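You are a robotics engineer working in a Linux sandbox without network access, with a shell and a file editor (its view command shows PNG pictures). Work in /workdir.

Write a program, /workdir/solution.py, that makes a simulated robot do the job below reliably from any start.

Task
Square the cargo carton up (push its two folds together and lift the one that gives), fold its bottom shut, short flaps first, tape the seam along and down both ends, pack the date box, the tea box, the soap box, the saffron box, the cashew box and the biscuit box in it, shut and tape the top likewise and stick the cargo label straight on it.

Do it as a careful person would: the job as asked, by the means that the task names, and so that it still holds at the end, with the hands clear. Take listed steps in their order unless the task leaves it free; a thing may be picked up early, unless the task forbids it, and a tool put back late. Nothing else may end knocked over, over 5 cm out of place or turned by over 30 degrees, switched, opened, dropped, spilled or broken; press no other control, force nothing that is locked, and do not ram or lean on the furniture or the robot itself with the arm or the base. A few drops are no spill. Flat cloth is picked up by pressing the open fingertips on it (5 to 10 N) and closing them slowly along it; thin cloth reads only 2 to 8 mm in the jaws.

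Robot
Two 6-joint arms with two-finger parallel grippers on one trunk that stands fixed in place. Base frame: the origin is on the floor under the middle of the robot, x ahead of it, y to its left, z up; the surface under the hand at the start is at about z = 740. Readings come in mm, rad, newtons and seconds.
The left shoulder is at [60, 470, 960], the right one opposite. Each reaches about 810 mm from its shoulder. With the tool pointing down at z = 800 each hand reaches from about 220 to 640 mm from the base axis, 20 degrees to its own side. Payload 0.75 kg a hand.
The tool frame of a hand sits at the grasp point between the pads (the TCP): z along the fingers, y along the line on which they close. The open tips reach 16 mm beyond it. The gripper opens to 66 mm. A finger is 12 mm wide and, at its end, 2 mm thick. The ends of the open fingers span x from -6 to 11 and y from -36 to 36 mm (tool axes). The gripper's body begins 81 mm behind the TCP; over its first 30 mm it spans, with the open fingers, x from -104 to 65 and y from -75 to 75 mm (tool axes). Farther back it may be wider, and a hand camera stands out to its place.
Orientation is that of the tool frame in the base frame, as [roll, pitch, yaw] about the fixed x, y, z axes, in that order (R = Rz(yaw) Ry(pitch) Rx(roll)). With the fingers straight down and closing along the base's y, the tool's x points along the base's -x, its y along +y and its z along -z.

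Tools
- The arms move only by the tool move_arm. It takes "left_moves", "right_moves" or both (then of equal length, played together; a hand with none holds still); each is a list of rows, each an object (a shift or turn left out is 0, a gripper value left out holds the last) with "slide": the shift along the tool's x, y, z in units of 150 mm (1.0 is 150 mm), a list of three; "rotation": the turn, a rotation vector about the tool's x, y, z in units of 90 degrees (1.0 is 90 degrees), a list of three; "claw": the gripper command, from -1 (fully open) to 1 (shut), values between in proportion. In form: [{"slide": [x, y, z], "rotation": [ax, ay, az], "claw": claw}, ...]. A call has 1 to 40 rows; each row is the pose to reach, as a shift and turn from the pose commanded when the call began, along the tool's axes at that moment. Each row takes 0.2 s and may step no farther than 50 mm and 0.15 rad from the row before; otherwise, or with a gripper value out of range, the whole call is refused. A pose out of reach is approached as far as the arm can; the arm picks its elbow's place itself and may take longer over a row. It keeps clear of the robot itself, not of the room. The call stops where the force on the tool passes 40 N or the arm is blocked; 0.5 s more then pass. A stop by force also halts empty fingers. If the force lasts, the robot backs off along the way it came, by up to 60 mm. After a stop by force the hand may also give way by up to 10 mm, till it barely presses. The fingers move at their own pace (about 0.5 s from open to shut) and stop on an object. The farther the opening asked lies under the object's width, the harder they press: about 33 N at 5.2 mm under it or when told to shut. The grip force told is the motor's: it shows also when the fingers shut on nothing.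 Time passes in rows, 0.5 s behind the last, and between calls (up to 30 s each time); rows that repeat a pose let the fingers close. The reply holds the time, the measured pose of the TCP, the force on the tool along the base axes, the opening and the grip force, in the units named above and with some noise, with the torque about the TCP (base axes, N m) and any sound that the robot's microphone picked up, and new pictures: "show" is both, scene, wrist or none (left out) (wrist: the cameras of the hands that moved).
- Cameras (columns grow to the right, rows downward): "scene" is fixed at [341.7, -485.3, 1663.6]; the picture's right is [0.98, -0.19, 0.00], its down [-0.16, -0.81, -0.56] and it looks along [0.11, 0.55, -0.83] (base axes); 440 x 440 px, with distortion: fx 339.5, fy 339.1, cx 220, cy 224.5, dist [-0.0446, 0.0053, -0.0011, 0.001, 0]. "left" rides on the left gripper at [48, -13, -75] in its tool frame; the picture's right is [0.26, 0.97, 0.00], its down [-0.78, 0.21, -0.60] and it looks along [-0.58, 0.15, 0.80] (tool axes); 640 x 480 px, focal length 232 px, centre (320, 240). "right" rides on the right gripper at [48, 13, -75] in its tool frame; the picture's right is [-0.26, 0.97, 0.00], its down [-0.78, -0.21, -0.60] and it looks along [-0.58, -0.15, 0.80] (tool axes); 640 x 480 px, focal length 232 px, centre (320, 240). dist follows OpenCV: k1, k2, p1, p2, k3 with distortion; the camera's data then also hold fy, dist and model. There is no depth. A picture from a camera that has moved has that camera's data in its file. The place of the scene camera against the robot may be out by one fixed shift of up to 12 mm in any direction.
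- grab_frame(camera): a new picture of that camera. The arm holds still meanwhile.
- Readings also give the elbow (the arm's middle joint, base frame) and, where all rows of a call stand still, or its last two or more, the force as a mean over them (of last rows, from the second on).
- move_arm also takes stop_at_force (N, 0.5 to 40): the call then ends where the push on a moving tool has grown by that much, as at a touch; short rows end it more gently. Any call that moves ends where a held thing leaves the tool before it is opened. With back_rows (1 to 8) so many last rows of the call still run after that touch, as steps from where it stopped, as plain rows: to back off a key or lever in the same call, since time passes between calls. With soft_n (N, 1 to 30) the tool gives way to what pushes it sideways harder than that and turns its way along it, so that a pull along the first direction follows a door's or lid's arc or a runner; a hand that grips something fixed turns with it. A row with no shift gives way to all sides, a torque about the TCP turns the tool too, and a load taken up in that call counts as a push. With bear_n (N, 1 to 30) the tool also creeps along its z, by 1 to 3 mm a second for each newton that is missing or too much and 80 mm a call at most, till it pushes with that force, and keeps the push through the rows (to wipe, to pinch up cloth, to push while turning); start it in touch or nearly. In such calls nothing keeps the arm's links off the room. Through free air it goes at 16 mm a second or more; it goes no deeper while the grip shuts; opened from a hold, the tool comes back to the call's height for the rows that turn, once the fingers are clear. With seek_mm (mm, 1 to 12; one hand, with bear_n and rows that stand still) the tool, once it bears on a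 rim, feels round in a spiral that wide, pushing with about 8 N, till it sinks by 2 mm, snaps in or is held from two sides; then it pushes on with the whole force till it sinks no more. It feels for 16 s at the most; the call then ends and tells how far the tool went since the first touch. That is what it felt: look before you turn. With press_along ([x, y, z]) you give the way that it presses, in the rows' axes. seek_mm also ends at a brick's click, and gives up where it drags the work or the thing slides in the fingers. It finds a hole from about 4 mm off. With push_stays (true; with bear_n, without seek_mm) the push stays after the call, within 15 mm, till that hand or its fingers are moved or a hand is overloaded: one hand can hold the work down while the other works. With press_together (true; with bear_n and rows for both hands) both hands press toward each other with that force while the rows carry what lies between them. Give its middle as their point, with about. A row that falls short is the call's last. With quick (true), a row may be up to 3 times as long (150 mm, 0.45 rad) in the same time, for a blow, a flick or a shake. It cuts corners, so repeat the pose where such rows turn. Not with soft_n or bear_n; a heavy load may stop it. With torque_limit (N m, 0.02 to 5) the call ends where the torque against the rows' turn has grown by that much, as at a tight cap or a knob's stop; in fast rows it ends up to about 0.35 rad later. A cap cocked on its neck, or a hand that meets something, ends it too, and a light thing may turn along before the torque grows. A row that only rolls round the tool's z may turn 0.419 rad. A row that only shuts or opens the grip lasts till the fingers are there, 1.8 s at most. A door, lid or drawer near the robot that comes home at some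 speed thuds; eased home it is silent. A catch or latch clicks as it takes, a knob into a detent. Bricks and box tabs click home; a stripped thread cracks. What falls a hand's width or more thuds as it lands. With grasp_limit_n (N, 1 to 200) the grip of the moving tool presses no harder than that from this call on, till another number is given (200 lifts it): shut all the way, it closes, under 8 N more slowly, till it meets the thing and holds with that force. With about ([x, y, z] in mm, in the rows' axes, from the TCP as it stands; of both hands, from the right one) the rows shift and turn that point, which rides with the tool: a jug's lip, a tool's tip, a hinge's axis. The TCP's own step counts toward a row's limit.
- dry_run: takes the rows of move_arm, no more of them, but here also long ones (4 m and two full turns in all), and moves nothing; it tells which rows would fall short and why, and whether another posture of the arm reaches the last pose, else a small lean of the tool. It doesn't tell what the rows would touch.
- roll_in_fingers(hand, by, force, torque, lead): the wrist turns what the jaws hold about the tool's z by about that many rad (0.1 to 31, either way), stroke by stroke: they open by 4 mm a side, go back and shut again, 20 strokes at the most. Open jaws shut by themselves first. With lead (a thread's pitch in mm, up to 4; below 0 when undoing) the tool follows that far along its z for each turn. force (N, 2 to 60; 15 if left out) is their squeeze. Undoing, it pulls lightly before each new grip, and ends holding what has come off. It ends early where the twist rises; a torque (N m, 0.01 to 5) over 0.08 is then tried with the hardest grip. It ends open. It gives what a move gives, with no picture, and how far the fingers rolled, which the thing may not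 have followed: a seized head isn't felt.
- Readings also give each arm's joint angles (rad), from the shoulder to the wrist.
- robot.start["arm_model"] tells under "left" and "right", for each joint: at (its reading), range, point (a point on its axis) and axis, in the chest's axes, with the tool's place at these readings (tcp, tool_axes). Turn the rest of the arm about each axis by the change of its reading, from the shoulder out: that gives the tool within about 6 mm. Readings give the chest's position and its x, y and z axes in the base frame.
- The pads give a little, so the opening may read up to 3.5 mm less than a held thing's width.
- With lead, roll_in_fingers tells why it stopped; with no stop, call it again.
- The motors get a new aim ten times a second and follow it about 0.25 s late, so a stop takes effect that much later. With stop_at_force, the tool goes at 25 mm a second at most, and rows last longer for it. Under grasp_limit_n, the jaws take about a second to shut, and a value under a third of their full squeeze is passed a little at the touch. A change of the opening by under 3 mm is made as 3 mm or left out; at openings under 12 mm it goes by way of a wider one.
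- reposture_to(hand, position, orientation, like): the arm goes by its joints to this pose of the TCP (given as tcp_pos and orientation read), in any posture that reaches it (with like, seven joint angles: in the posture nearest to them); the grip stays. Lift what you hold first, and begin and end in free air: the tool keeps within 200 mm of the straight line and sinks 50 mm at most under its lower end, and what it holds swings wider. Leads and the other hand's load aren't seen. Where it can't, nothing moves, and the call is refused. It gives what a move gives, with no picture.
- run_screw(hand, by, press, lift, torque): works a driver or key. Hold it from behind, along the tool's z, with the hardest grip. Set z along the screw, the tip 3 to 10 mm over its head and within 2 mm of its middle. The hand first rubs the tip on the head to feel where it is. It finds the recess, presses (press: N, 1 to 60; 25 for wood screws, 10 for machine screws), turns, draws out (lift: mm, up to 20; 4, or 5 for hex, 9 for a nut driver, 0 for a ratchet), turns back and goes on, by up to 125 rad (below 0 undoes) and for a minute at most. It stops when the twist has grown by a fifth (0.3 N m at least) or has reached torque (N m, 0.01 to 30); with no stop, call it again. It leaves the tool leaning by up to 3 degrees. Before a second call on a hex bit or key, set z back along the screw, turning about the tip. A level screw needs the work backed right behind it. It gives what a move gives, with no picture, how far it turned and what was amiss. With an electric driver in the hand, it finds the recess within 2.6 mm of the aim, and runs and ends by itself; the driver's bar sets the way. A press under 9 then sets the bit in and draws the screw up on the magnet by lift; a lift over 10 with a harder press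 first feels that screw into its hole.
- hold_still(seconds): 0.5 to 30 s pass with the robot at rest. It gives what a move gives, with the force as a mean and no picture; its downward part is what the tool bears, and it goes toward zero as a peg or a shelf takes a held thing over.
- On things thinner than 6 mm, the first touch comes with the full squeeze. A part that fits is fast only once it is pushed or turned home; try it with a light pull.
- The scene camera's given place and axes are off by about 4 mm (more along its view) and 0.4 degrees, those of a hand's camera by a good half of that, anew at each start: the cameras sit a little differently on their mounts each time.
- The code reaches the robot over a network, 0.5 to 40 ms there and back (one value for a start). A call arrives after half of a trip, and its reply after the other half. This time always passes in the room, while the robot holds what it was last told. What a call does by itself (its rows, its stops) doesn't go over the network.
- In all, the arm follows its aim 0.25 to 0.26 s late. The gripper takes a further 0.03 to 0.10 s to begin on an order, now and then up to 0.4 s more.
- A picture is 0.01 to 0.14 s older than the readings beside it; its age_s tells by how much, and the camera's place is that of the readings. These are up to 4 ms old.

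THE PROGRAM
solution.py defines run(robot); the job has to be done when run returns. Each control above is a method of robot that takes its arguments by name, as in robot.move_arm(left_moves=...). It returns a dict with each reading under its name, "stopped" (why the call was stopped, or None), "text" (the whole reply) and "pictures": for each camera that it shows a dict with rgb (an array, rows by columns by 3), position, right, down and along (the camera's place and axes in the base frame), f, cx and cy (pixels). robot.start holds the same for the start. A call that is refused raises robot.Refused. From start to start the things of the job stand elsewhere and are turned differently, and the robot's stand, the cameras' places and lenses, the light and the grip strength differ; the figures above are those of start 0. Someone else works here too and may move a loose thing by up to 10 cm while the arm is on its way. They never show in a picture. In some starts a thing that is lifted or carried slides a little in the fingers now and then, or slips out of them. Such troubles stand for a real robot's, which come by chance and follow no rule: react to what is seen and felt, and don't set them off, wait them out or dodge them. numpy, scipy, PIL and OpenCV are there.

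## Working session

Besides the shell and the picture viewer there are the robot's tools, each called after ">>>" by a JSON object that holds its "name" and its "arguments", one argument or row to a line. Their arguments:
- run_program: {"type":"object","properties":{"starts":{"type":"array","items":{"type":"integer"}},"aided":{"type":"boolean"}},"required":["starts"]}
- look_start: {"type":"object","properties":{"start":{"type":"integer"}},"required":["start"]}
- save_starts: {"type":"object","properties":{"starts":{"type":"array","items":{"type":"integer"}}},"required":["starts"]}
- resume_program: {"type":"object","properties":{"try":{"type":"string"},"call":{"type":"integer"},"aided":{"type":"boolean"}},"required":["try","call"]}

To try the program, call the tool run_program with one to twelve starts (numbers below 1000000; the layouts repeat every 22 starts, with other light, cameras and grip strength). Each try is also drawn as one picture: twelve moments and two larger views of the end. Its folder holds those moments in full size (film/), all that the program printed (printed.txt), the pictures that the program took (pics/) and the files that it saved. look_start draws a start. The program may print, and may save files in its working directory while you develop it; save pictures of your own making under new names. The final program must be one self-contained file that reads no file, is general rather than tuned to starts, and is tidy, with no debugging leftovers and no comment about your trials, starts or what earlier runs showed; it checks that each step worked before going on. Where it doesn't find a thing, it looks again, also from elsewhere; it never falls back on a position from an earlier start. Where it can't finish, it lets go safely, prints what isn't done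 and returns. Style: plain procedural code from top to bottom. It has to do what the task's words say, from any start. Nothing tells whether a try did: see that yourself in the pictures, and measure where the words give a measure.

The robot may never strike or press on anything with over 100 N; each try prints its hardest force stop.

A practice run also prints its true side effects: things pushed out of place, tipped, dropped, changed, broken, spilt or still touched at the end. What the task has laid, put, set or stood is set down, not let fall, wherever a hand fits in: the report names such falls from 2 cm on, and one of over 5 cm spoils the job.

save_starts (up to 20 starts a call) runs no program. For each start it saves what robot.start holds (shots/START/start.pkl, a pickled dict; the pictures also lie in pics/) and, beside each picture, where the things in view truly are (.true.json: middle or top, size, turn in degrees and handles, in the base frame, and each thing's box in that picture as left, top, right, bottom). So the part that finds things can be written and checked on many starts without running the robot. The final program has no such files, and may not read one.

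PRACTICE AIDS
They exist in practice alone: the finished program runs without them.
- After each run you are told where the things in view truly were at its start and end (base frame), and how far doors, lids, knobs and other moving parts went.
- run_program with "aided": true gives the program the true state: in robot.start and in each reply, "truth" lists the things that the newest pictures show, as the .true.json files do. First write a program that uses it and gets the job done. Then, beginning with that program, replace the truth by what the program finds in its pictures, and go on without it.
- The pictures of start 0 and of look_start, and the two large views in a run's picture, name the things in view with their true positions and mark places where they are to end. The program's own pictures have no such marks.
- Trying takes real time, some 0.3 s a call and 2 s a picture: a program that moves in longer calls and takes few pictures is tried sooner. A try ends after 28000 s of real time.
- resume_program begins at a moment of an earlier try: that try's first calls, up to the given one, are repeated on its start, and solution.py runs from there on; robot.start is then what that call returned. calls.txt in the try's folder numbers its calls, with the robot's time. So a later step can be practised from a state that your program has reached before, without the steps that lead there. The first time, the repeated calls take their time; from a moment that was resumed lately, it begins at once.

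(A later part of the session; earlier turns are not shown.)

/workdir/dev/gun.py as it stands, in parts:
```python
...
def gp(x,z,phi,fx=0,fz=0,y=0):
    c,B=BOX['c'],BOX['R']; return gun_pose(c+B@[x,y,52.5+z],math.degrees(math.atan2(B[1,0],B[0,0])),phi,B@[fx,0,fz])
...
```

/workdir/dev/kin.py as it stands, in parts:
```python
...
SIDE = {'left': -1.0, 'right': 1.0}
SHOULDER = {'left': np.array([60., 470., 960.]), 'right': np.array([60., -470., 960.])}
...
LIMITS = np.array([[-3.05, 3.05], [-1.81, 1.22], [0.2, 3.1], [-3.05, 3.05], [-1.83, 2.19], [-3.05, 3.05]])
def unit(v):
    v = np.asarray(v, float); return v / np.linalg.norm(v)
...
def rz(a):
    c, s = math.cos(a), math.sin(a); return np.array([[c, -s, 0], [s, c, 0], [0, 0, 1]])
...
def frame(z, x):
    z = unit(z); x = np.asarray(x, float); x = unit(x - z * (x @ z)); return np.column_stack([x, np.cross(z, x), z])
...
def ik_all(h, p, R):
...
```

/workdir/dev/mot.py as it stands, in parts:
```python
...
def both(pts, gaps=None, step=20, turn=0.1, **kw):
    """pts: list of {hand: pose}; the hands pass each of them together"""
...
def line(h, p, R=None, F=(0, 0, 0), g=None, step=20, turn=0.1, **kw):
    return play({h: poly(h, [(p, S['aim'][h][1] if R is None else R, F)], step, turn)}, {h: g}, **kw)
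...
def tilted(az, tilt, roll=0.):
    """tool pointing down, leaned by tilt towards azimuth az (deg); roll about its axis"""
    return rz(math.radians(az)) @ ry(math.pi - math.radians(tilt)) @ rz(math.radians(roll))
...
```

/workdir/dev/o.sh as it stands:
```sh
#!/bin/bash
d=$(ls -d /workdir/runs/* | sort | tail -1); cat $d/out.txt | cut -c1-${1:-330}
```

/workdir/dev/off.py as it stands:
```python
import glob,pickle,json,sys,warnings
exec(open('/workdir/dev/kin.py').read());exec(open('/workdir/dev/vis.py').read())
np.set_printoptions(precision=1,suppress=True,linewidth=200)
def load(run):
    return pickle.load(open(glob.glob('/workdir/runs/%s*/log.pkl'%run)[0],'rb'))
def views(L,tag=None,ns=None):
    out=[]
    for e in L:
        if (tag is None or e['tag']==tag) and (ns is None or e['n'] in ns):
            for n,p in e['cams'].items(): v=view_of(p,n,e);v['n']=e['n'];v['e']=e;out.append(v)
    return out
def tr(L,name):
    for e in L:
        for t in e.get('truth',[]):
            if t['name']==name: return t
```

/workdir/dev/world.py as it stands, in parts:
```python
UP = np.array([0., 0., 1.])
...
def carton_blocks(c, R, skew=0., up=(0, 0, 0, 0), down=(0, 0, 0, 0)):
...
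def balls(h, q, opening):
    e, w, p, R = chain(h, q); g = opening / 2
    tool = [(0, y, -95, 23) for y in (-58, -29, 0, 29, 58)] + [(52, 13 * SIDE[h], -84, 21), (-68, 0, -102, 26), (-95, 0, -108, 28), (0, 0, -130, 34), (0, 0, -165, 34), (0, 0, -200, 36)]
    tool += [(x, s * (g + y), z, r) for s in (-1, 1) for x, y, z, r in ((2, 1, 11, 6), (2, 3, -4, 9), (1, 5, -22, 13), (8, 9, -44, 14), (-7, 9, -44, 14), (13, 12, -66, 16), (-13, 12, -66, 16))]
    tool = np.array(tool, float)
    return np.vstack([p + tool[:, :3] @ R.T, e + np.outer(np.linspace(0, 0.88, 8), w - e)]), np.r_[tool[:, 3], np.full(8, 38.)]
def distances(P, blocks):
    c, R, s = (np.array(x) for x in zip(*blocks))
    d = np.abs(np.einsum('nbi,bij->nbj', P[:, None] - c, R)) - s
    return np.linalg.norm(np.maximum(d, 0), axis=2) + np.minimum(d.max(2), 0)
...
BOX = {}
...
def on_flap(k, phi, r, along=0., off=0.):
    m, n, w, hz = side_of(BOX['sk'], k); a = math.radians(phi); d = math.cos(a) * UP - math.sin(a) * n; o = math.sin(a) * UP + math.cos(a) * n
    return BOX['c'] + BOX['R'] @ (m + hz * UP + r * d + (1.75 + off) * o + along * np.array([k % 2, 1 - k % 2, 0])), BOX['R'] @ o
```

>>> {"name": "resume_program", "arguments": {
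  "try": "043_start18",
  "call": 108,
  "aided": true
}}

```text
start 18: the program ran to its end; ended at 806 s after 13 calls; force stops 0; side effects: parcel back bottom is still touched; parcel front bottom is still touched; picture: runs/044_start18/film.png
truly, at the start (base frame, mm): cargo carton middle [383.0, 102.0, 742.0], turned -86.0 degrees; date box middle [331.0, 334.0, 758.0], turned 96.0 degrees; cargo carton inside top [339.0, 99.0, 828.0], turned -86.0 degrees; tea box middle [611.0, 442.0, 760.0], turned 66.0 degrees; soap box middle [308.0, 450.0, 755.0], turned -153.0 degrees; saffron box middle [509.0, 342.0, 751.0], turned -74.0 degrees; cashew box middle [619.0, 307.0, 759.0], turned 99.0 degrees; biscuit box middle [452.0, 475.0, 757.0], turned -20.0 degrees; cargo label middle [292.0, -286.0, 815.0], turned -101.0 degrees; cargo carton back bottom flap middle [300.0, -74.0, 752.0], turned to 0.0 degrees (shut 90.0, open 0.0); cargo carton back wall middle [394.0, -68.0, 752.0], turned to 178.0 degrees (shut 90.0, open 0.0); cargo carton front bottom flap middle [289.0, 96.0, 742.0], turned to 0.0 degrees (shut 90.0, open 0.0); cargo carton left bottom flap middle [291.0, 131.0, 749.0], turned to 0.0 degrees (shut 90.0, open 0.0); cargo carton left wall middle [381.0, 137.0, 749.0], turned to 2.0 degrees (shut 90.0, open 0.0); cargo carton back top flap middle [488.0, -62.0, 752.0], turned to 0.0 degrees (shut 90.0, open 0.0); cargo carton front top flap middle [477.0, 108.0, 742.0], turned to 0.0 degrees (shut 90.0, open 0.0)
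truly, at the end (base frame, mm): cargo carton middle [254.0, -21.0, 876.0], turned -103.0 degrees; date box middle [331.0, 334.0, 758.0], turned 96.0 degrees; cargo carton inside top [339.0, -40.0, 921.0], turned -103.0 degrees; tea box middle [611.0, 442.0, 760.0], turned 66.0 degrees; soap box middle [308.0, 450.0, 755.0], turned -153.0 degrees; saffron box middle [509.0, 342.0, 751.0], turned -74.0 degrees; cashew box middle [619.0, 307.0, 759.0], turned 99.0 degrees; biscuit box middle [452.0, 475.0, 757.0], turned -20.0 degrees; cargo label middle [290.0, -285.0, 815.0], turned -99.0 degrees; cargo carton front bottom flap middle [232.0, -16.0, 964.0], turned to -31.8 degrees (shut 90.0, open 0.0); cargo carton back bottom flap middle [467.0, -45.0, 941.0], turned to -71.3 degrees (shut 90.0, open 0.0); cargo carton back wall middle [427.0, -36.0, 876.0], turned to 82.1 degrees (shut 90.0, open 0.0); cargo carton right bottom flap middle [316.0, -120.0, 956.0], turned to 40.2 degrees (shut 90.0, open 0.0); cargo carton front top flap middle [254.0, -21.0, 783.0], turned to -1.1 degrees (shut 90.0, open 0.0); cargo carton left bottom flap middle [366.0, 63.0, 956.0], turned to 39.6 degrees (shut 90.0, open 0.0); cargo carton back top flap middle [426.0, -36.0, 783.0], turned to 1.3 degrees (shut 90.0, open 0.0)
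truly, parts that move: cargo carton back bottom flap turns from 90 (shut) to 0 (open) degrees: 0 at the start, -128.9 to 0 on the way, -71.3 at the end; cargo carton back wall turns from 90 (shut) to 0 (open) degrees: 178 at the start, 56 to 178 on the way, 82.1 at the end; cargo carton front bottom flap turns from 90 (shut) to 0 (open) degrees: 0 at the start, -122.3 to 0 on the way, -31.8 at the end; cargo carton left bottom flap turns from 90 (shut) to 0 (open) degrees: 0 at the start, 0 to 84.7 on the way, 39.6 at the end; cargo carton left wall turns from 90 (shut) to 0 (open) degrees: 2 at the start, 2 to 120.9 on the way, 95.5 at the end; cargo carton back top flap turns from 90 (shut) to 0 (open) degrees: 0 at the start, -0.5 to 1.3 on the way, 1.3 at the end; cargo carton front top flap turns from 90 (shut) to 0 (open) degrees: 0 at the start, -1.1 to 2.3 on the way, -1.1 at the end; cargo carton right bottom flap turns from 90 (shut) to 0 (open) degrees: 40.8 at the start, 32.8 to 85.7 on the way, 40.2 at the end
```

```bash
cd /workdir; dev/o.sh
```

```text
carton [355.7 -26.5 876. ] -280.0 -8.5
114  |l [221  -6 996] d[-2  1 -1] F[-4  5 -2] g0 |r [488 -48 992] d[ 0  1 -4] F[7 2 3] g0 | bbf-32 fbf-26 lbf47 rbf44 bw59 lw121 rw121 (array([268, -32, 877]), -114.0, 90)
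-30 [('back', -31.7), ('back', 59.1), ('front', -26.1), ('left', 46.9), ('right', 43.9)] [('back', -72.1), ('back', 56.0), ('front', -68.0), ('left', 46.4), ('right', 43.6)]
118  |l [ 249  -18 1009] d[-21  -3  -4] F[-12  10   1] g0 |r [ 467  -63 1003] d[ 25 -22  -8] F[14 -5  2] g0 | bbf-1 fbf-1 lbf34 rbf33 bw84 lw96 rw96 (array([269, -28, 876]), -101.0, 90)
3 [('back', -1.3), ('back', 84.5), ('front', -1.1), ('left', 34.3), ('right', 32.8)] [('back', -71.3), ('back', 82.1), ('front', -31.8), ('left', 39.6), ('right', 40.2)]
```

```bash
cd /workdir
python3 - <<'E'
import json,glob,pickle,numpy as np,cv2
W=np.full((4*330,5*400,3),255,np.uint8)
for s in range(20):
    T={}
    for f in glob.glob('shots/%d/pics/*.true.json'%s):
        for t in json.load(open(f))['things']: T[t['name']]=t
    ox,oy=s%5*400,s//5*330
    def uv(p): return (int(ox+200-p[1]*0.28),int(oy+320-p[0]*0.3))
    def rect(c,yaw,l,w,col):
        a=np.radians(yaw);d=np.array([np.cos(a),np.sin(a)]);e=np.array([-d[1],d[0]])
        cv2.polylines(W,[np.array([uv(np.array(c[:2])+i*l/2*d+j*w/2*e) for i,j in((1,1),(1,-1),(-1,-1),(-1,1))])],True,col,1)
    for n,t in T.items():
        if n=='cargo carton':
            a=np.radians(t['yaw']);rect(np.array(t['centre'][:2])+85*np.array([np.cos(a),np.sin(a)]),t['yaw'],410,274,(0,80,160))
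        elif n.endswith('box'): rect(t['centre'],t['yaw'],*t['size'][:2],(0,150,0))
        elif 'label' in n: rect(t['centre'],t['yaw'],*t['size'][:2],(0,0,0))
        elif 'gun' in n: rect(t['centre'],t['yaw'],*t['size'][:2],(0,0,255))
    if s==0: print({n:(t['size'],t['yaw']) for n,t in T.items() if 'carton' not in n})
    for y in(470,-470): cv2.circle(W,uv((60,y)),6,(0,0,0),-1); cv2.circle(W,uv((60,y)),int(595*0.29),(200,200,200),1)
    cv2.line(W,uv((185,700)),uv((185,-700)),(120,120,120)); cv2.circle(W,uv((400,0)),3,(255,0,0),-1)
    cv2.putText(W,str(s),(ox+5,oy+20),0,0.6,(0,0,0))
cv2.imwrite('v.png',W)
E
```

```text
{'date box': ([100.0, 55.0, 36.0], -76.0), 'tea box': ([90.0, 52.0, 40.0], -90.0), 'soap box': ([85.0, 52.0, 30.0], 98.0), 'saffron box': ([60.0, 45.0, 22.0], -47.0), 'cashew box': ([85.0, 50.0, 38.0], 175.0), 'biscuit box': ([95.0, 48.0, 35.0], 87.0), 'cargo label': ([76.0, 114.0, 0.0], -65.0)}
```

View /workdir/v.png

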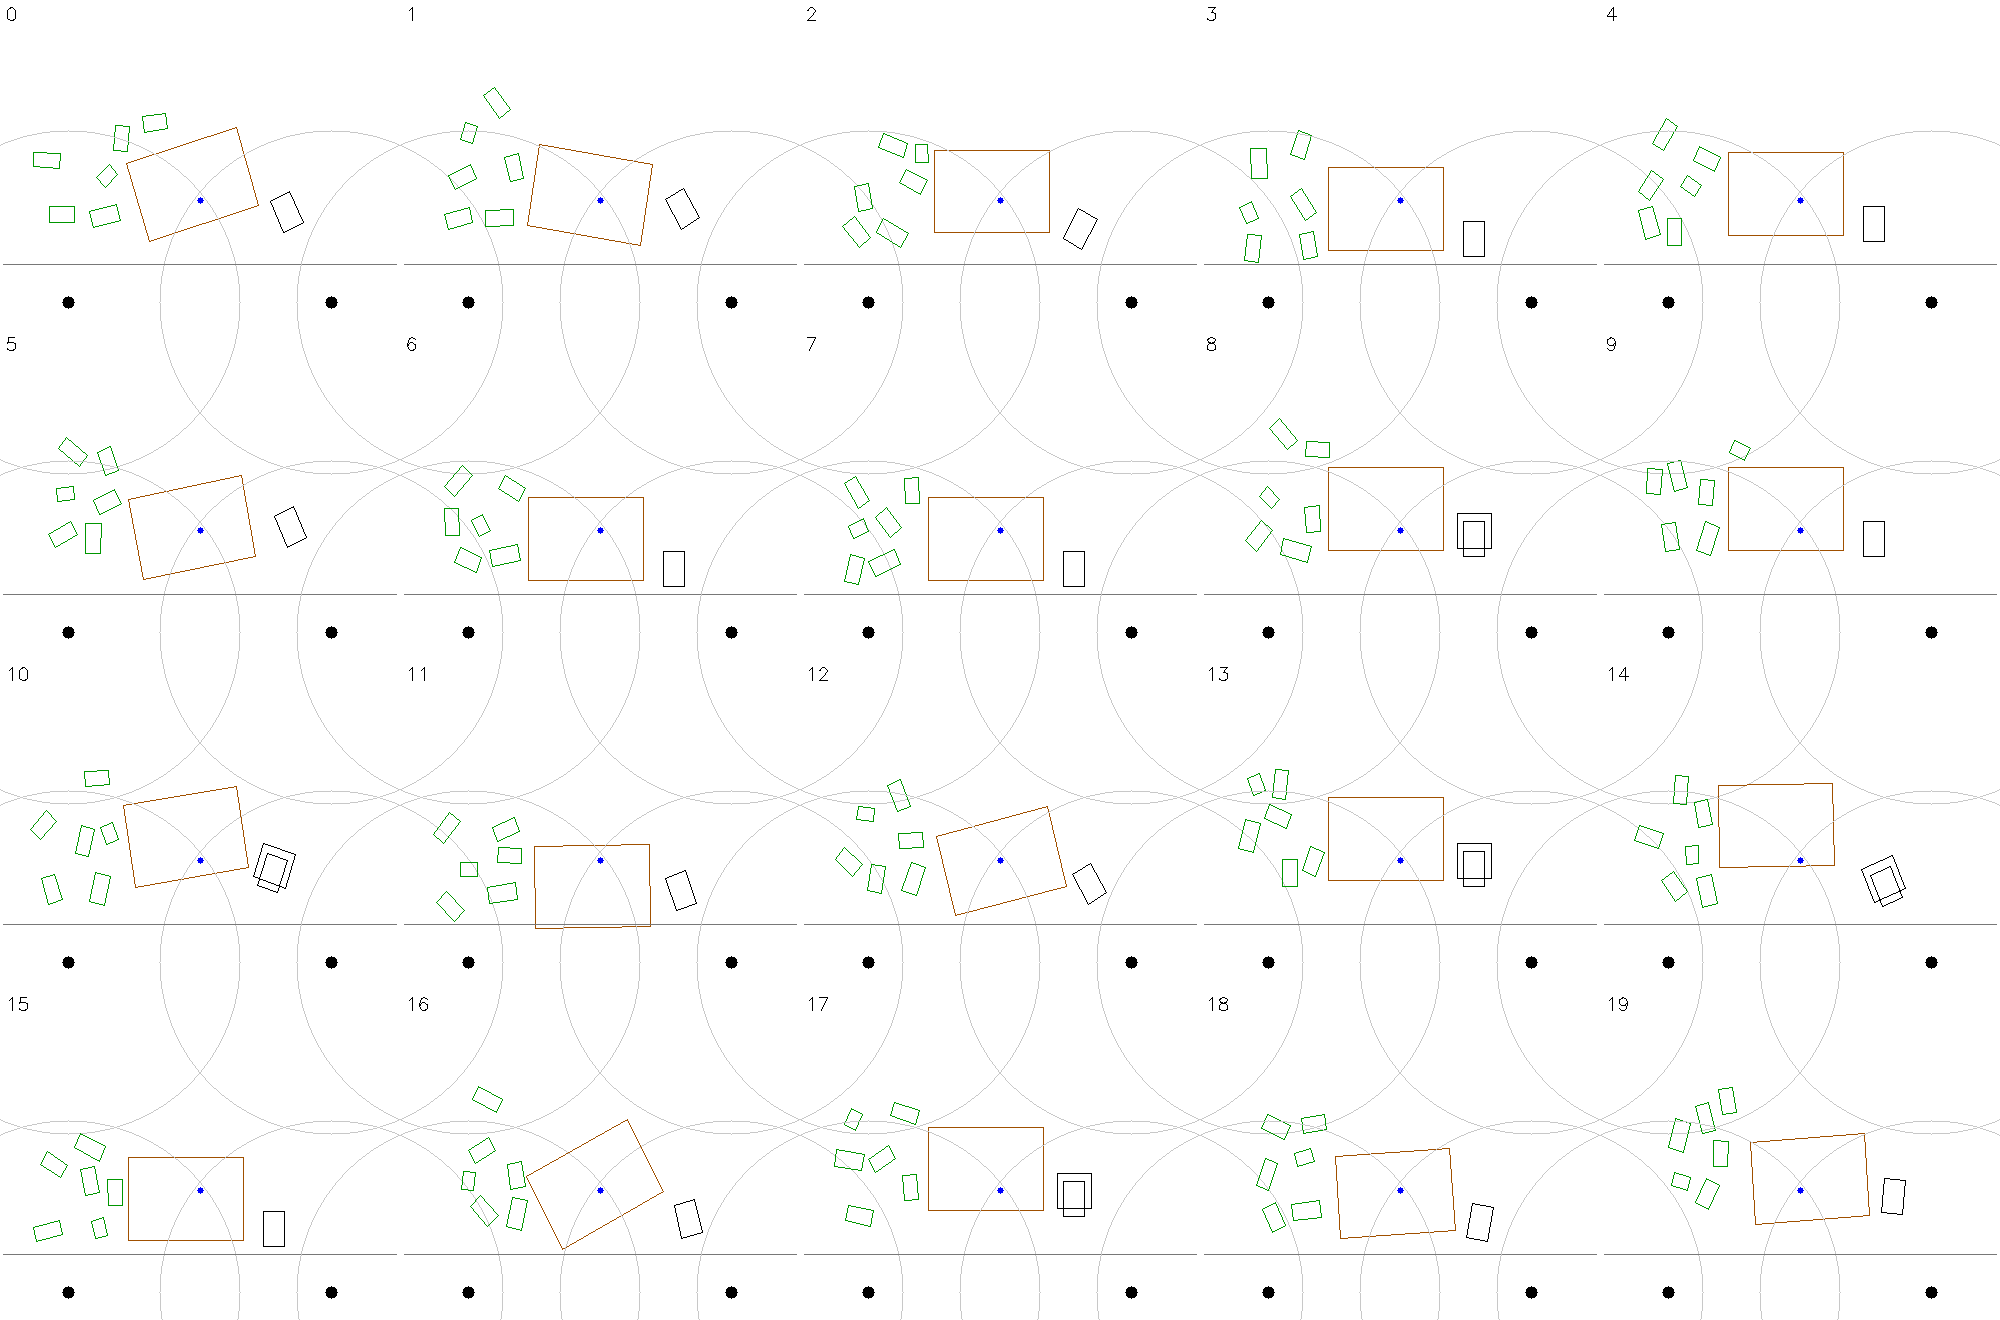

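```bash
cd /workdir; cat > dev/t.py <<'E'
exec(open('/workdir/dev/off.py').read()); exec(open('/workdir/dev/mot.py').read()); exec(open('/workdir/dev/world.py').read()); exec(open('/workdir/dev/gun.py').read())
import itertools
def margin(h,p,R):
    best=-99
    for q in ik_all(h,p,R):
        w=np.linalg.norm(p-R[:,2]*HAND-SHOULDER[h])
        m=min(600-w,(np.degrees(np.minimum(q-LIMITS[:,0],LIMITS[:,1]-q))[[0,1,3,4,5]].min()-5)*3,(abs(np.degrees(q[4]))-10)*3)
        if m>best: best,bq=m,q
    return (best,bq) if best>-99 else (-99,None)
def lean(a,b,roll):
    # tool top leans a deg to +x, b deg to +y (carton frame); roll 0: tool x along +x
    z=-unit([math.tan(math.radians(a)),math.tan(math.radians(b)),1]); return frame(z,[1,0,0])@rz(math.radians(roll))
def clear(h,q,g,blocks):
    P,r=balls(h,q,g); return (distances(P,blocks).min(1)-r).min()
def short(h,c,B):
    k=0 if h=='left' else 2; s=1 if k==0 else -1; best=(-200,)
    bl=carton_blocks(c,B); bl=[b for i,b in enumerate(bl) if i in (3,4,9,10)]
    for a,b,roll in itertools.product((15,25,35,45),(-20,-10,0,10,20),(0,180)):
        R=B@lean(s*a,b*SIDE[h],roll); m=99
        for th in (0,45,95):
            P,o=on_flap(k,th,68); p=P-R[:,2]*16; mm,q=margin(h,p,R)
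            m=min(m,mm, -99 if q is None else 20+3*clear(h,q,0,bl))
        if m>best[0]: best=(round(m),a,b,roll)
    return best
def longf(h,c,B):
    k=3 if h=='left' else 1; best=(-200,)
    for a,b in itertools.product((-40,-20,0,20,40),(20,35,50)):
        R=B@lean(a,b*SIDE[h],90*SIDE[h]); R=frame(R[:,2],-UP); m=99
        for th in (-12,45,90):
            P,o=on_flap(k,th,70); m=min(m,margin(h,P-R[:,2]*16,R)[0])
        if m>best[0]: best=(round(m),a,b)
    return best
def straddle(c,B):
    best=(-200,)
    for a,roll in itertools.product((0,10,20),(0,180)):
        m=99
        for lam in (18,45):
            R=B@lean(-a,lam,roll); P=c+B@[-58,-85+38,45]; m=min(m,margin('right',P-R[:,2]*16+B@[0,-math.cos(math.radians(lam)),math.sin(math.radians(lam))]*25,R)[0])
        if m>best[0]: best=(round(m),a,roll)
    return best
def tape(c,B,tilt,roll):
    Rg=tilted(0,tilt,roll); GUN.update(R=Rg.T,p=Rg.T@(np.array([230.4,-35,0])-[35,0,-2])); m=99; qs=[]
    for x,z,phi in ((-160,-45,80),(-135,-45,80),(-135,32,80),(0,12,70),(120,12,44),(137,32,42),(137,-45,42),(150,-45,75)):
        p,R,F=gp(x,z,phi); mm,q=margin('right',p,R); m=min(m,mm); qs.append(None if q is None else int(np.degrees(q[4])))
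    return round(m)
if __name__=='__main__':
  for cz in (876,792):
    for t in (100,115,130,145):
        for cx,cy in ((370,-20),(370,20),(400,-20),(400,20)):
            c=np.array([cx,cy,cz],float); B=rz(math.radians(t)); BOX.update(c=c,R=B,sk=0)
            print(cz,t,cx,cy,'S',short('left',c,B),short('right',c,B),'L',longf('left',c,B),longf('right',c,B),'T',straddle(c,B),'G',tape(c,B,48,180),tape(c,B,36,0))
E
python3 dev/t.py
```

```text
876 100 370 -20 S (43, 45, 0, 0) (43, 45, 0, 0) L (12, 40, 20) (99, 0, 35) T (72, 10, 0) G -99 -99
876 100 370 20 S (43, 45, 0, 0) (43, 45, 0, 0) L (34, 40, 20) (99, 0, 50) T (54, 10, 180) G -99 -99
876 100 400 -20 S (43, 45, 0, 0) (43, 45, 0, 0) L (-99, -40, 20) (99, -20, 20) T (63, 10, 180) G -99 -99
876 100 400 20 S (43, 45, 0, 0) (43, 45, 0, 0) L (10, 40, 20) (99, 0, 50) T (52, 20, 180) G -99 -99
876 115 370 -20 S (41, 15, 0, 0) (43, 45, 0, 0) L (64, 40, 20) (99, -20, 20) T (49, 0, 0) G -99 -99
876 115 370 20 S (41, 15, 0, 0) (43, 45, 0, 0) L (85, 40, 20) (99, -20, 20) T (34, 10, 0) G -99 -99
876 115 400 -20 S (41, 15, 0, 0) (43, 45, 0, 0) L (41, 40, 20) (99, -40, 20) T (41, 10, 0) G -99 -99
876 115 400 20 S (41, 15, 0, 0) (43, 45, 0, 0) L (61, 40, 20) (99, -40, 20) T (26, 20, 0) G -99 -99
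876 130 370 -20 S (41, 15, 0, 0) (27, 45, 0, 180) L (91, 40, 35) (99, -40, 20) T (37, 20, 180) G -99 -99
876 130 370 20 S (41, 15, 0, 0) (10, 45, 10, 180) L (94, 40, 35) (99, -40, 20) T (15, 20, 0) G -99 -99
876 130 400 -20 S (41, 15, 0, 0) (10, 45, 10, 180) L (73, 40, 35) (99, -40, 20) T (19, 20, 180) G -99 -99
876 130 400 20 S (41, 15, 0, 0) (10, 45, 10, 0) L (92, 40, 35) (94, 40, 50) T (-99, 0, 0) G -99 -99
876 145 370 -20 S (43, 45, 0, 0) (-12, 45, 20, 0) L (87, 40, 50) (99, -40, 35) T (20, 0, 180) G -99 27
876 145 370 20 S (43, 45, 0, 0) (-41, 15, 20, 180) L (99, 20, 20) (99, -40, 35) T (-99, 0, 0) G -99 -99
876 145 400 -20 S (43, 45, 0, 0) (-41, 15, 20, 180) L (96, 40, 50) (99, -40, 35) T (1, 0, 180) G -99 30
876 145 400 20 S (42, 45, 0, 0) (-41, 15, 20, 180) L (99, 40, 50) (94, 20, 35) T (-99, 0, 0) G -99 -99
792 100 370 -20 S (41, 15, 0, 0) (43, 45, 0, 0) L (35, 40, 20) (99, 0, 35) T (80, 0, 180) G -99 -99
792 100 370 20 S (43, 45, 0, 0) (43, 45, 0, 0) L (57, 40, 20) (82, 0, 35) T (62, 10, 180) G -99 -99
792 100 400 -20 S (43, 45, 0, 0) (43, 45, 0, 0) L (11, 40, 20) (94, 0, 35) T (63, 0, 0) G -99 -99
792 100 400 20 S (43, 45, 0, 0) (43, 45, 0, 0) L (32, 40, 20) (77, -20, 20) T (55, 10, 180) G -99 -99
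792 115 370 -20 S (41, 15, 0, 0) (43, 45, 0, 0) L (71, 40, 20) (99, 0, 20) T (41, 0, 0) G -99 -99
792 115 370 20 S (41, 15, 0, 0) (43, 45, 0, 0) L (80, 40, 35) (83, 0, 20) T (38, 0, 180) G -99 -99
792 115 400 -20 S (41, 15, 0, 0) (43, 45, 0, 0) L (64, 40, 20) (94, 0, 20) T (38, 0, 0) G -99 -99
792 115 400 20 S (41, 15, 0, 0) (43, 45, 0, 0) L (82, 40, 20) (82, -20, 20) T (24, 10, 0) G -99 -99
792 130 370 -20 S (41, 15, 0, 0) (43, 45, 0, 0) L (73, 40, 35) (98, -40, 20) T (10, 20, 0) G -99 -99
792 130 370 20 S (41, 15, 0, 0) (30, 45, 0, 0) L (90, 20, 20) (91, -20, 20) T (21, 0, 0) G -99 -99
792 130 400 -20 S (41, 15, 0, 0) (26, 15, 0, 180) L (82, 40, 35) (99, 0, 20) T (20, 20, 0) G -99 -99
792 130 400 20 S (41, 15, 0, 0) (10, 45, 10, 180) L (86, 40, 35) (85, -20, 20) T (11, 20, 0) G -99 -99
792 145 370 -20 S (42, 45, 0, 0) (6, 15, 0, 0) L (90, 20, 20) (99, -20, 20) T (27, 20, 0) G 16 10
792 145 370 20 S (41, 15, 0, 0) (-12, 45, 20, 0) L (98, 20, 35) (92, 0, 20) T (9, 0, 0) G -99 12
792 145 400 -20 S (41, 15, 0, 0) (-12, 45, 20, 0) L (82, 40, 50) (98, 0, 20) T (15, 0, 180) G 19 19
792 145 400 20 S (41, 15, 0, 0) (-41, 15, 20, 180) L (92, 20, 20) (85, 40, 50) T (-99, 0, 0) G -99 21
```

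```bash
cd /workdir; cat > dev/t2.py <<'E'
__name__='x'
exec(open('/workdir/dev/t.py').read())
for tilt,roll in ((48,180),(36,0),(0,180)):
  for cz,t,cx,cy in ((876,115,390,0),(876,130,390,0),(876,150,390,0),(792,130,390,0),(792,150,390,0),(792,170,390,0)):
    c=np.array([cx,cy,cz],float); B=rz(math.radians(t)); BOX.update(c=c,R=B,sk=0)
    Rg=tilted(0,tilt,roll); GUN.update(R=Rg.T,p=Rg.T@(np.array([230.4,-35,0])-[35,0,-2])); o=''
    for x,z,phi in ((-150,-45,80),(-135,32,80),(0,12,70),(137,32,42),(137,-45,42),(150,-45,70)):
        p,R,F=gp(x,z,phi); mm,q=margin('right',p,R); w=np.linalg.norm(p-R[:,2]*HAND-SHOULDER['right'])
        o+=' | %d %s'%(w,'' if q is None else np.degrees(q[3:]).round().astype(int))
    print(tilt,roll,cz,t,o)
E
python3 dev/t2.py
```

```text
48 180 876 115  | 481 [-29  53  31] | 533 [-26  67  25] | 609  | 793  | 772  | 687 
48 180 876 130  | 501 [-13  47   5] | 547 [-12  62   3] | 576 [-34  75  21] | 715  | 691  | 626 
48 180 876 150  | 544 [  9  51 -29] | 582 [  7  68 -24] | 542 [-21  58   1] | 600 [-57  87   8] | 572 [-60  77  25] | 542 [-35  60  24]
48 180 792 130  | 462 [-18  32  11] | 498 [-15  46   8] | 535 [-39  60  33] | 690  | 674  | 596 [-41  76  37]
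48 180 792 150  | 508 [ 13  36 -33] | 536 [  8  49 -27] | 498 [-27  43  10] | 570 [-60  76  26] | 551 [-63  70  37] | 508 [-41  48  35]
48 180 792 170  | 566 [ 27  53 -57] | 586 [ 23  65 -49] | 479 [  2  35 -31] | 443 [-68  52  35] | 419 [-78  48  51] | 426 [-31  28  13]
36 0 876 115  | 441 [ -45   38 -134] | 492 [144 -50  34] | 571 [ -50   73 -140] | 755  | 734  | 653 
36 0 876 130  | 461 [162 -27   9] | 506 [165 -42   6] | 536 [ -44   56 -148] | 675  | 652  | 589 [ -49   69 -142]
36 0 876 150  | 509 [ 25  34 137] | 544 [ 17  47 147] | 502 [156 -38   5] | 559 [116 -67  23] | 531 [ -70   62 -143] | 502 [133 -43  36]
36 0 792 130  | 424 [ -36   13 -151] | 458 [158 -27  15] | 496 [ -54   45 -133] | 650  | 637  | 561 [ -55   59 -127]
36 0 792 150  | 475 [ 40  21 120] | 500 [ 24  31 139] | 460 [143 -24  20] | 529 [ -70   61 -142] | 512 [ -77   58 -129] | 470 [ -62   35 -125]
36 0 792 170  | 541 [ 48  43 103] | 558 [ 40  51 116] | 446 [ 28  20 123] | 404 [ -85   40 -129] | 382 [-101   41 -108] | 389 [ -60   10 -138]
0 180 876 115  | 351 [ 38 -42 -40] | 390 [-124   33  119] | 472 [-106   49   93] | 641  | 627  | 570 [-95  58  79]
0 180 876 130  | 377 [ -1 -33  -9] | 409 [  6 -19 -16] | 437 [-125   33  110] | 563 [-95  49  49] | 547 [-105   51   64] | 501 [-111   47   99]
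0 180 876 150  | 442 [-49 -39  32] | 463 [ 118   30 -131] | 414 [ -7 -22 -14] | 456 [-123   36   81] | 435 [-135   44   96] | 414 [ 35 -36 -49]
0 180 792 130  | 359 [ -1 -48 -10] | 375 [  3 -35 -13] | 411 [ 42 -43 -53] | 546 [-105   51   66] | 541 [-112   54   77] | 488 [-120   52  113]
0 180 792 150  | 426 [-40 -48  19] | 433 [-45 -39  28] | 385 [ -4 -37 -17] | 434 [ 44 -44 -83] | 428 [ 38 -53 -73] | 398 [ 27 -48 -39]
0 180 792 170  | 510 [ 111   56 -135] | 510 [ 106   52 -125] | 395 [-48 -48  16] | 331 [  4 -45 -51] | 322 [  3 -59 -50] | 329 [-13 -53 -12]
```

```bash
cd /workdir; cat dev/e2.py dev/e11.py dev/e14.py dev/e15.py; for r in 025 029 030; do echo == $r; cat runs/${r}*/out.txt | cut -c1-230; done
```

```text
def aim(h, eye, target, roll):
    """tool pose whose camera at eye has target in the free part of its picture"""
    m = np.array([48., 13 * SIDE[h], -75.]); d = unit([-0.12, 0, 1]); z = unit(np.asarray(target, float) - eye)
    R = frame(z, [0, 0, -1] if abs(z[2]) < 0.9 else [-1, 0, 0]) @ rz(math.radians(roll)) @ frame(d, [1, 0, 0]).T
    return eye - R @ m, R
def run(robot):
    init(robot)
    rng=np.random.default_rng(1)
    try:
        V=[view_of(p,n,robot.start) for n,p in robot.start['pictures'].items()]
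        x=guess_flat(V); c=np.r_[x[:2]-rz(x[2])[:2,1]*85,750]
        note(robot.start,'start')
        park={'left':([300,480,1000],tilted(0,0)),'right':([300,-480,1000],tilted(0,0))}
        for h in HANDS: goto(h,*park[h],claw=-1)
        grab('scene','cal')
        for h in HANDS:
            n=0
            while n<14:
                eye=np.array([rng.uniform(200,600),-SIDE[h]*rng.uniform(-50,400),rng.uniform(950,1200)])
                p,R=aim(h,eye,c+np.r_[rng.uniform(-60,60,2),0],rng.uniform(-150,150))
                q=ik(h,p,R)
                if q is None or q[4]<0.35 or q[2]<0.45 or p[2]<900: continue
                goto(h,p,R,show='wrist',tag='cal'); n+=1
            goto(h,*park[h])
    finally: save()
def run(robot):
    init(robot,('024',9)); quiet()
    try:
        o=np.array([383,102,740.]); C=rz(math.radians(4))
        T=[2,0,16]
        def RR(th): return C@tilted(90,np.interp(th,[0,90,150],[30,42,32]),90)
        RL=C@tilted(-90,32,-90)
        def fold(th): return np.array([0,-120-170*math.cos(math.radians(th)),170*math.sin(math.radians(th))+1])
        def rp(th,F,d=(0,0,0)): return at(o+C@(fold(th)+d),RR(th),T,[0,0,-F])
        s=o[1]-30
        both([{'left':at(o+C@[0,128,20],RL,T),'right':rp(85,3)}],step=5,show='scene',tag='sq');status()
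        both([{'left':at(o+C@[0,122-s,20],RL,T),'right':rp(85,2,[0,-s,0])}],step=8,show='scene',tag='sq');status()
        o=o+C@[0,-s,0]
        both([{'left':at(o+C@[0,145,30],RL,T),'right':rp(85,3)},{'left':at(o+C@[0,170,150],RL,T)},{'left':at(o+C@[0,330,200],RL,T)}],show='scene',tag='sq');status()
        for th in (100,120,135,148):
            play({'right':poly('right',[rp(th-8,2),rp(th,2)],5)},show='scene',tag='sq');status(str(th))
        play({'right':poly('right',[rp(th,0,[0,0,(148-th)*0.25]) for th in range(140,79,-10)],8)},show='scene',tag='sq');status()
        line('right',S['aim']['right'][0]+[0,-60,60],show='scene',tag='sq');status()
        grip('right',0,20,show='both',tag='sq');status()
    finally: finish()
def run(robot):
    init(robot,('025',19)); quiet()
    try:
        for h in HANDS: S['v'][h]=np.zeros(6)
        c=np.array([386.5,13,828.5]); C=rz(math.radians(4))
        R0=rz(math.radians(-18))@frame([1,0,0],[0,1,0])
        def hold(c,K,out=0): return at(c+K@([-112,-7,86.5]-out*R0[:,2]),K@R0,[2,0,0])
        print(pose('left'),np.degrees(S['q']['left']))
        p,R,F=hold(c,C,60)
        goto('left',p+[0,0,40],R,g=36,near=np.radians([0,0,0,-90,80,50])); line('left',p,R); trim('left',n=2); status()
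        line('left',*hold(c,C)); trim('left',n=1,show='both',tag='f'); status()
        grip('left',0,4,show='both',tag='f'); status()
        for z in (20,40,60,80):
            line('left',*hold(c+[0,0,z],C),step=8,show='scene',tag='f'); status()
        for a in (15,30,45,60,75,90):
            line('left',*hold(c+[-a*0.3,a*0.5,80],C@rz(math.radians(a*0.3))@ry(math.radians(a))),step=10,show='scene',tag='f'); status()
    finally: finish()
def run(robot):
    init(robot,('029',36)); quiet()
    try:
        R0=rz(math.radians(-18))@frame([1,0,0],[0,1,0])
        def hold(c,K,out=0): return at(c+K@([-112,-7,86.5]-out*R0[:,2]),K@R0,[2,0,0])
        K=ry(math.radians(88))
        line('left',*hold(np.array([355,30,905]),K),step=10,show='scene',tag='f'); status()
        line('left',*hold(np.array([355,30,872]),ry(math.pi/2)),step=6,show='scene',tag='f'); status()
        grip('left',36,4,show='scene',tag='f'); status()
        line('left',*hold(np.array([355,30,872]),ry(math.pi/2),45),show='scene',tag='f'); status()
        for t in S['last']['truth']:
            if 'carton' in t['name']: print(t)
    finally: finish()
== 025
10  |l [371 241 763] d[ -4   3 -11] F[ 2  1 -4] g0 |r [401 -51 925] d[ 6 -9  3] F[-3 -8 11] g0 | lbf-0 rbf-0 btf0 ftf0 ltf0 bw97 lw83 (array([384, 103, 742]), -85.0, 0)
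11  |l [380 177 766] d[-1 16 -7] F[-4  9  3] g0 |r [ 406 -116  925] d[ 6 -2  2] F[ 3 -2  9] g0 | lbf-0 rbf-0 btf0 ftf0 ltf0 bw99 lw81 (array([391,  44, 742]), -86.0, 0)
12  |l [365 362 947] d[-1 -6 -7] F[ 4 -1 -1] g0 |r [ 406 -117  925] d[ 5 -2  2] F[ 2 -1 10] g0 | bbf0 lbf-0 rbf-0 btf0 bw99 lw81 (array([391,  44, 742]), -86.0, 0)
13 100 |l [365 362 947] d[-2 -6 -7] F[ 3  0 -1] g0 |r [403 -74 927] d[ 6 -4  6] F[-1 -3  9] g0 | bbf0 lbf-0 rbf-0 btf0 ftf0 bw85 lw95 (array([391,  44, 742]), -86.0, 0)
14 120 |l [364 363 947] d[-2 -5 -7] F[3 0 1] g0 |r [394 -11 910] d[1 3 9] F[0 1 9] g0 | bbf0 fbf0 rbf-0 btf0 ftf0 rtf-0 bw63 (array([391,  44, 742]), -86.0, 0)
15 135 |l [364 363 947] d[-2 -5 -7] F[2 0 0] g0 |r [400  15 879] d[ 9 -6  5] F[ 0 -7  8] g0 | bbf0 rbf-0 btf0 ftf0 rtf-0 bw45 rw135 (array([390,  26, 742]), -86.0, 0)
16 148 |l [364 363 947] d[-2 -5 -7] F[ 2 -1 -1] g0 |r [409  44 879] d[20 -2 34] F[ -5 -12  24] g0 | bbf0 rbf-0 btf0 ftf0 rtf-0 bw45 rw135 (array([391,  55, 742]), -87.0, 0)
17  |l [364 363 947] d[-3 -5 -7] F[2 0 1] g0 |r [ 399 -127  927] d[ -2   2 -10] F[3 2 0] g0 | bbf0 rbf-0 btf0 ftf0 bw95 lw85 (array([386,  20, 742]), -86.0, 0)
18  |l [363 363 947] d[-3 -5 -7] F[ 1  0 -1] g0 |r [ 401 -189  986] d[  0   0 -12] F[ 2  2 -1] g0 | bbf0 rbf-0 btf0 ltf0 bw95 lw85 (array([386,  20, 742]), -86.0, 0)
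19  |l [363 363 947] d[-3 -5 -7] F[ 1  0 -1] g0 |r [ 400 -190  986] d[ -1  -1 -12] F[ 2  1 -2] g0 | bbf0 rbf-0 btf0 rtf-0 bw95 lw85 rw85 (array([386,  20, 742]), -86.0, 0)
== 029
(array([363.3, 363.2, 947. ]), array([[-1. , -0.1,  0. ],
       [-0.1,  0.8, -0.5],
       [ 0. , -0.5, -0.8]])) [ -0.7  -4.8 122.8  35.8  64.8 -13.1]
23  |l [217  11 915] d[1 0 0] F[0 3 0] g36 |r [ 400 -190  987] d[ -2  -1 -11] F[2 1 0] g0 | bbf0 fbf0 lbf0 rbf-0 btf0 rtf-0 bw112 lw68 rw68 (array([381,  19, 742]), -83.0, 0)
25  |l [273  -6 916] d[-2 -2  1] F[-1  4  2] g36 |r [ 400 -191  987] d[ -2  -1 -11] F[ 3  0 -1] g0 | bbf-0 fbf0 lbf0 rbf-0 bw112 lw68 rw68 (array([381,  18, 742]), -83.0, 0)
26  |l [274  -6 914] d[-1 -2 -1] F[-1  3  0] g2 |r [ 400 -191  987] d[ -2  -1 -11] F[ 1  1 -1] g0 | bbf1 fbf0 lbf0 rbf-0 bw104 lw76 rw76 (array([378,   0, 747]), -80.0, 2)
27  |l [274  -6 923] d[ -1  -2 -12] F[ 0 -2 -4] g2 |r [ 400 -191  987] d[ -2  -1 -11] F[ 1  0 -1] g0 | bbf1 fbf0 lbf0 rbf-0 bw100 lw80 rw80 (array([381,  -9, 753]), -80.0, 2)
28  |l [274  -8 945] d[ -1  -4 -10] F[ 0 -4 -4] g2 |r [ 399 -191  987] d[ -2  -2 -11] F[ 2  1 -1] g0 | bbf1 lbf0 rbf-0 rtf-0 bw100 lw80 rw80 (array([380, -13, 774]), -80.0, 2)
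29  |l [274  -7 964] d[ -1  -3 -11] F[-1 -2 -4] g2 |r [ 399 -191  987] d[ -2  -2 -11] F[0 1 0] g0 | bbf1 lbf0 rbf-0 rtf-0 bw100 lw80 rw80 (array([380, -10, 793]), -80.0, 2)
30  |l [274  -6 982] d[ -1  -2 -13] F[ 0 -1 -3] g2 |r [ 399 -191  987] d[ -2  -2 -11] F[2 0 0] g0 | bbf1 lbf0 rbf-0 rtf-0 bw100 lw80 rw80 (array([380,  -8, 811]), -80.0, 2)
31  |l [ 295   -5 1007] d[ -3  -4 -14] F[ 0  1 -3] g2 |r [ 400 -191  987] d[ -1  -2 -11] F[ 1  1 -1] g0 | bbf1 lbf0 rbf-0 rtf-0 bw100 lw80 rw80 (array([354,  -5, 815]), -76.0, 17)
32  |l [ 323    3 1025] d[ -3  -4 -15] F[-1  0 -4] g2 |r [ 400 -191  987] d[ -1  -2 -11] F[ 2  1 -1] g0 | bbf1 fbf0 lbf0 rbf-0 bw99 lw81 rw81 (array([332,  -6, 825]), -72.0, 32)
33  |l [ 357   17 1040] d[ -1  -5 -10] F[ 0  0 -3] g2 |r [ 400 -191  987] d[ -1  -2 -11] F[1 1 0] g0 | bbf-2 fbf0 lbf0 rbf-0 bw98 lw82 rw82 (array([332, -12, 839]), -68.0, 42)
34  |l [ 387   38 1048] d[-2 -3 -1] F[-2  4 -3] g2 |r [ 400 -191  987] d[ -1  -2 -10] F[2 1 0] g0 | bbf-3 fbf0 lbf0 rbf-0 bw97 lw83 rw83 (array([320, -14, 863]), -64.0, 56)
35  |l [ 416   64 1041] d[-1 -3  1] F[-3  4 -3] g2 |r [ 400 -191  987] d[ -1  -2 -10] F[1 1 0] g0 | bbf-3 fbf0 lbf0 rbf-0 bw97 lw83 rw83 (array([311, -15, 884]), -61.0, 71)
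36  |l [ 438   92 1025] d[ 0 -3  3] F[-4  4 -3] g2 |r [ 400 -191  987] d[ -1  -2 -10] F[ 2  2 -2] g0 | bbf-3 fbf0 lbf0 rbf-0 bw97 lw83 rw83 (array([310, -15, 906]), -58.0, 86)
== 030
37  |l [ 440   22 1021] d[3 0 1] F[-6  5 -3] g2 |r [ 400 -191  988] d[ -1  -2 -10] F[0 0 0] g0 | bbf-3 fbf0 lbf0 rbf-0 bw97 lw83 rw83 (array([281,  -5, 899]), -88.0, 84)
38  |l [443  16 994] d[ 1 -5  9] F[2 0 3] g2 |r [ 400 -191  988] d[ -1  -2 -10] F[1 0 0] g0 | bbf0 fbf0 lbf0 rbf-0 bw98 lw82 rw82 (array([276,  -8, 887]), -89.0, 89)
39  |l [443  17 990] d[ 1 -4  5] F[ 2 -2  2] g36 |r [ 400 -191  988] d[ -1  -2 -10] F[1 0 0] g0 | bbf0 fbf0 lbf0 rbf0 bw98 lw82 rw82 (array([277,  -4, 876]), -89.0, 90)
40  |l [ 441   31 1030] d[ 0 -4  3] F[-6  6 -3] g36 |r [ 400 -191  988] d[ -1  -2 -10] F[1 0 0] g0 | bbf0 fbf0 lbf0 rbf0 bw98 lw82 rw82 (array([277,  -4, 876]), -89.0, 90)
{'name': 'cargo carton', 'centre': [277.0, -4.0, 876.0], 'size': [240.0, 101.0, 4.0], 'yaw': -89.0, 'tilt': 90, 'foot_top_z': [826.0, 927.0]}
{'name': 'cargo carton inside', 'top': [364.0, -2.0, 921.0], 'size': [228.0, 158.0], 'yaw': -89.0}
{'name': 'cargo carton right bottom flap', 'centre': [365.0, -135.0, 966.0], 'handles': [[338.0, -132.0, 1001.0]], 'moves': 'turns', 'axis': [-0.99, 0.11, 0.0], 'pivot': [365.0, -135.0, 923.0], 'now': 0.1, 'shut_open': [90.0, 0.0]
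{'name': 'cargo carton back bottom flap', 'centre': [449.0, -23.0, 970.0], 'handles': [[450.0, -62.0, 1005.0]], 'moves': 'turns', 'axis': [0.02, -1.0, 0.0], 'pivot': [449.0, -23.0, 927.0], 'now': 0.3, 'shut_open': [90.0, 0.0]}
{'name': 'cargo carton right wall', 'centre': [366.0, -135.0, 876.0], 'moves': 'turns', 'axis': [0.0, 0.0, 1.0], 'pivot': [281.0, -124.0, 876.0], 'now': 82.3, 'shut_open': [90.0, 0.0]}
{'name': 'cargo carton left bottom flap', 'centre': [361.0, 108.0, 966.0], 'handles': [[388.0, 105.0, 1001.0]], 'moves': 'turns', 'axis': [0.99, -0.11, 0.0], 'pivot': [361.0, 108.0, 923.0], 'now': 0.3, 'shut_open': [90.0, 0.0]}
{'name': 'cargo carton back wall', 'centre': [449.0, -23.0, 876.0], 'moves': 'turns', 'axis': [0.0, 0.0, 1.0], 'pivot': [450.0, -143.0, 876.0], 'now': 97.7, 'shut_open': [90.0, 0.0]}
{'name': 'cargo carton front bottom flap', 'centre': [277.0, -4.0, 970.0], 'handles': [[276.0, 35.0, 1005.0]], 'moves': 'turns', 'axis': [-0.02, 1.0, 0.0], 'pivot': [277.0, -4.0, 927.0], 'now': 0.0, 'shut_open': [90.0, 0.0]}
{'name': 'cargo carton left wall', 'centre': [361.0, 108.0, 876.0], 'moves': 'turns', 'axis': [0.0, 0.0, 1.0], 'pivot': [445.0, 97.0, 876.0], 'now': 82.3, 'shut_open': [90.0, 0.0]}
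```

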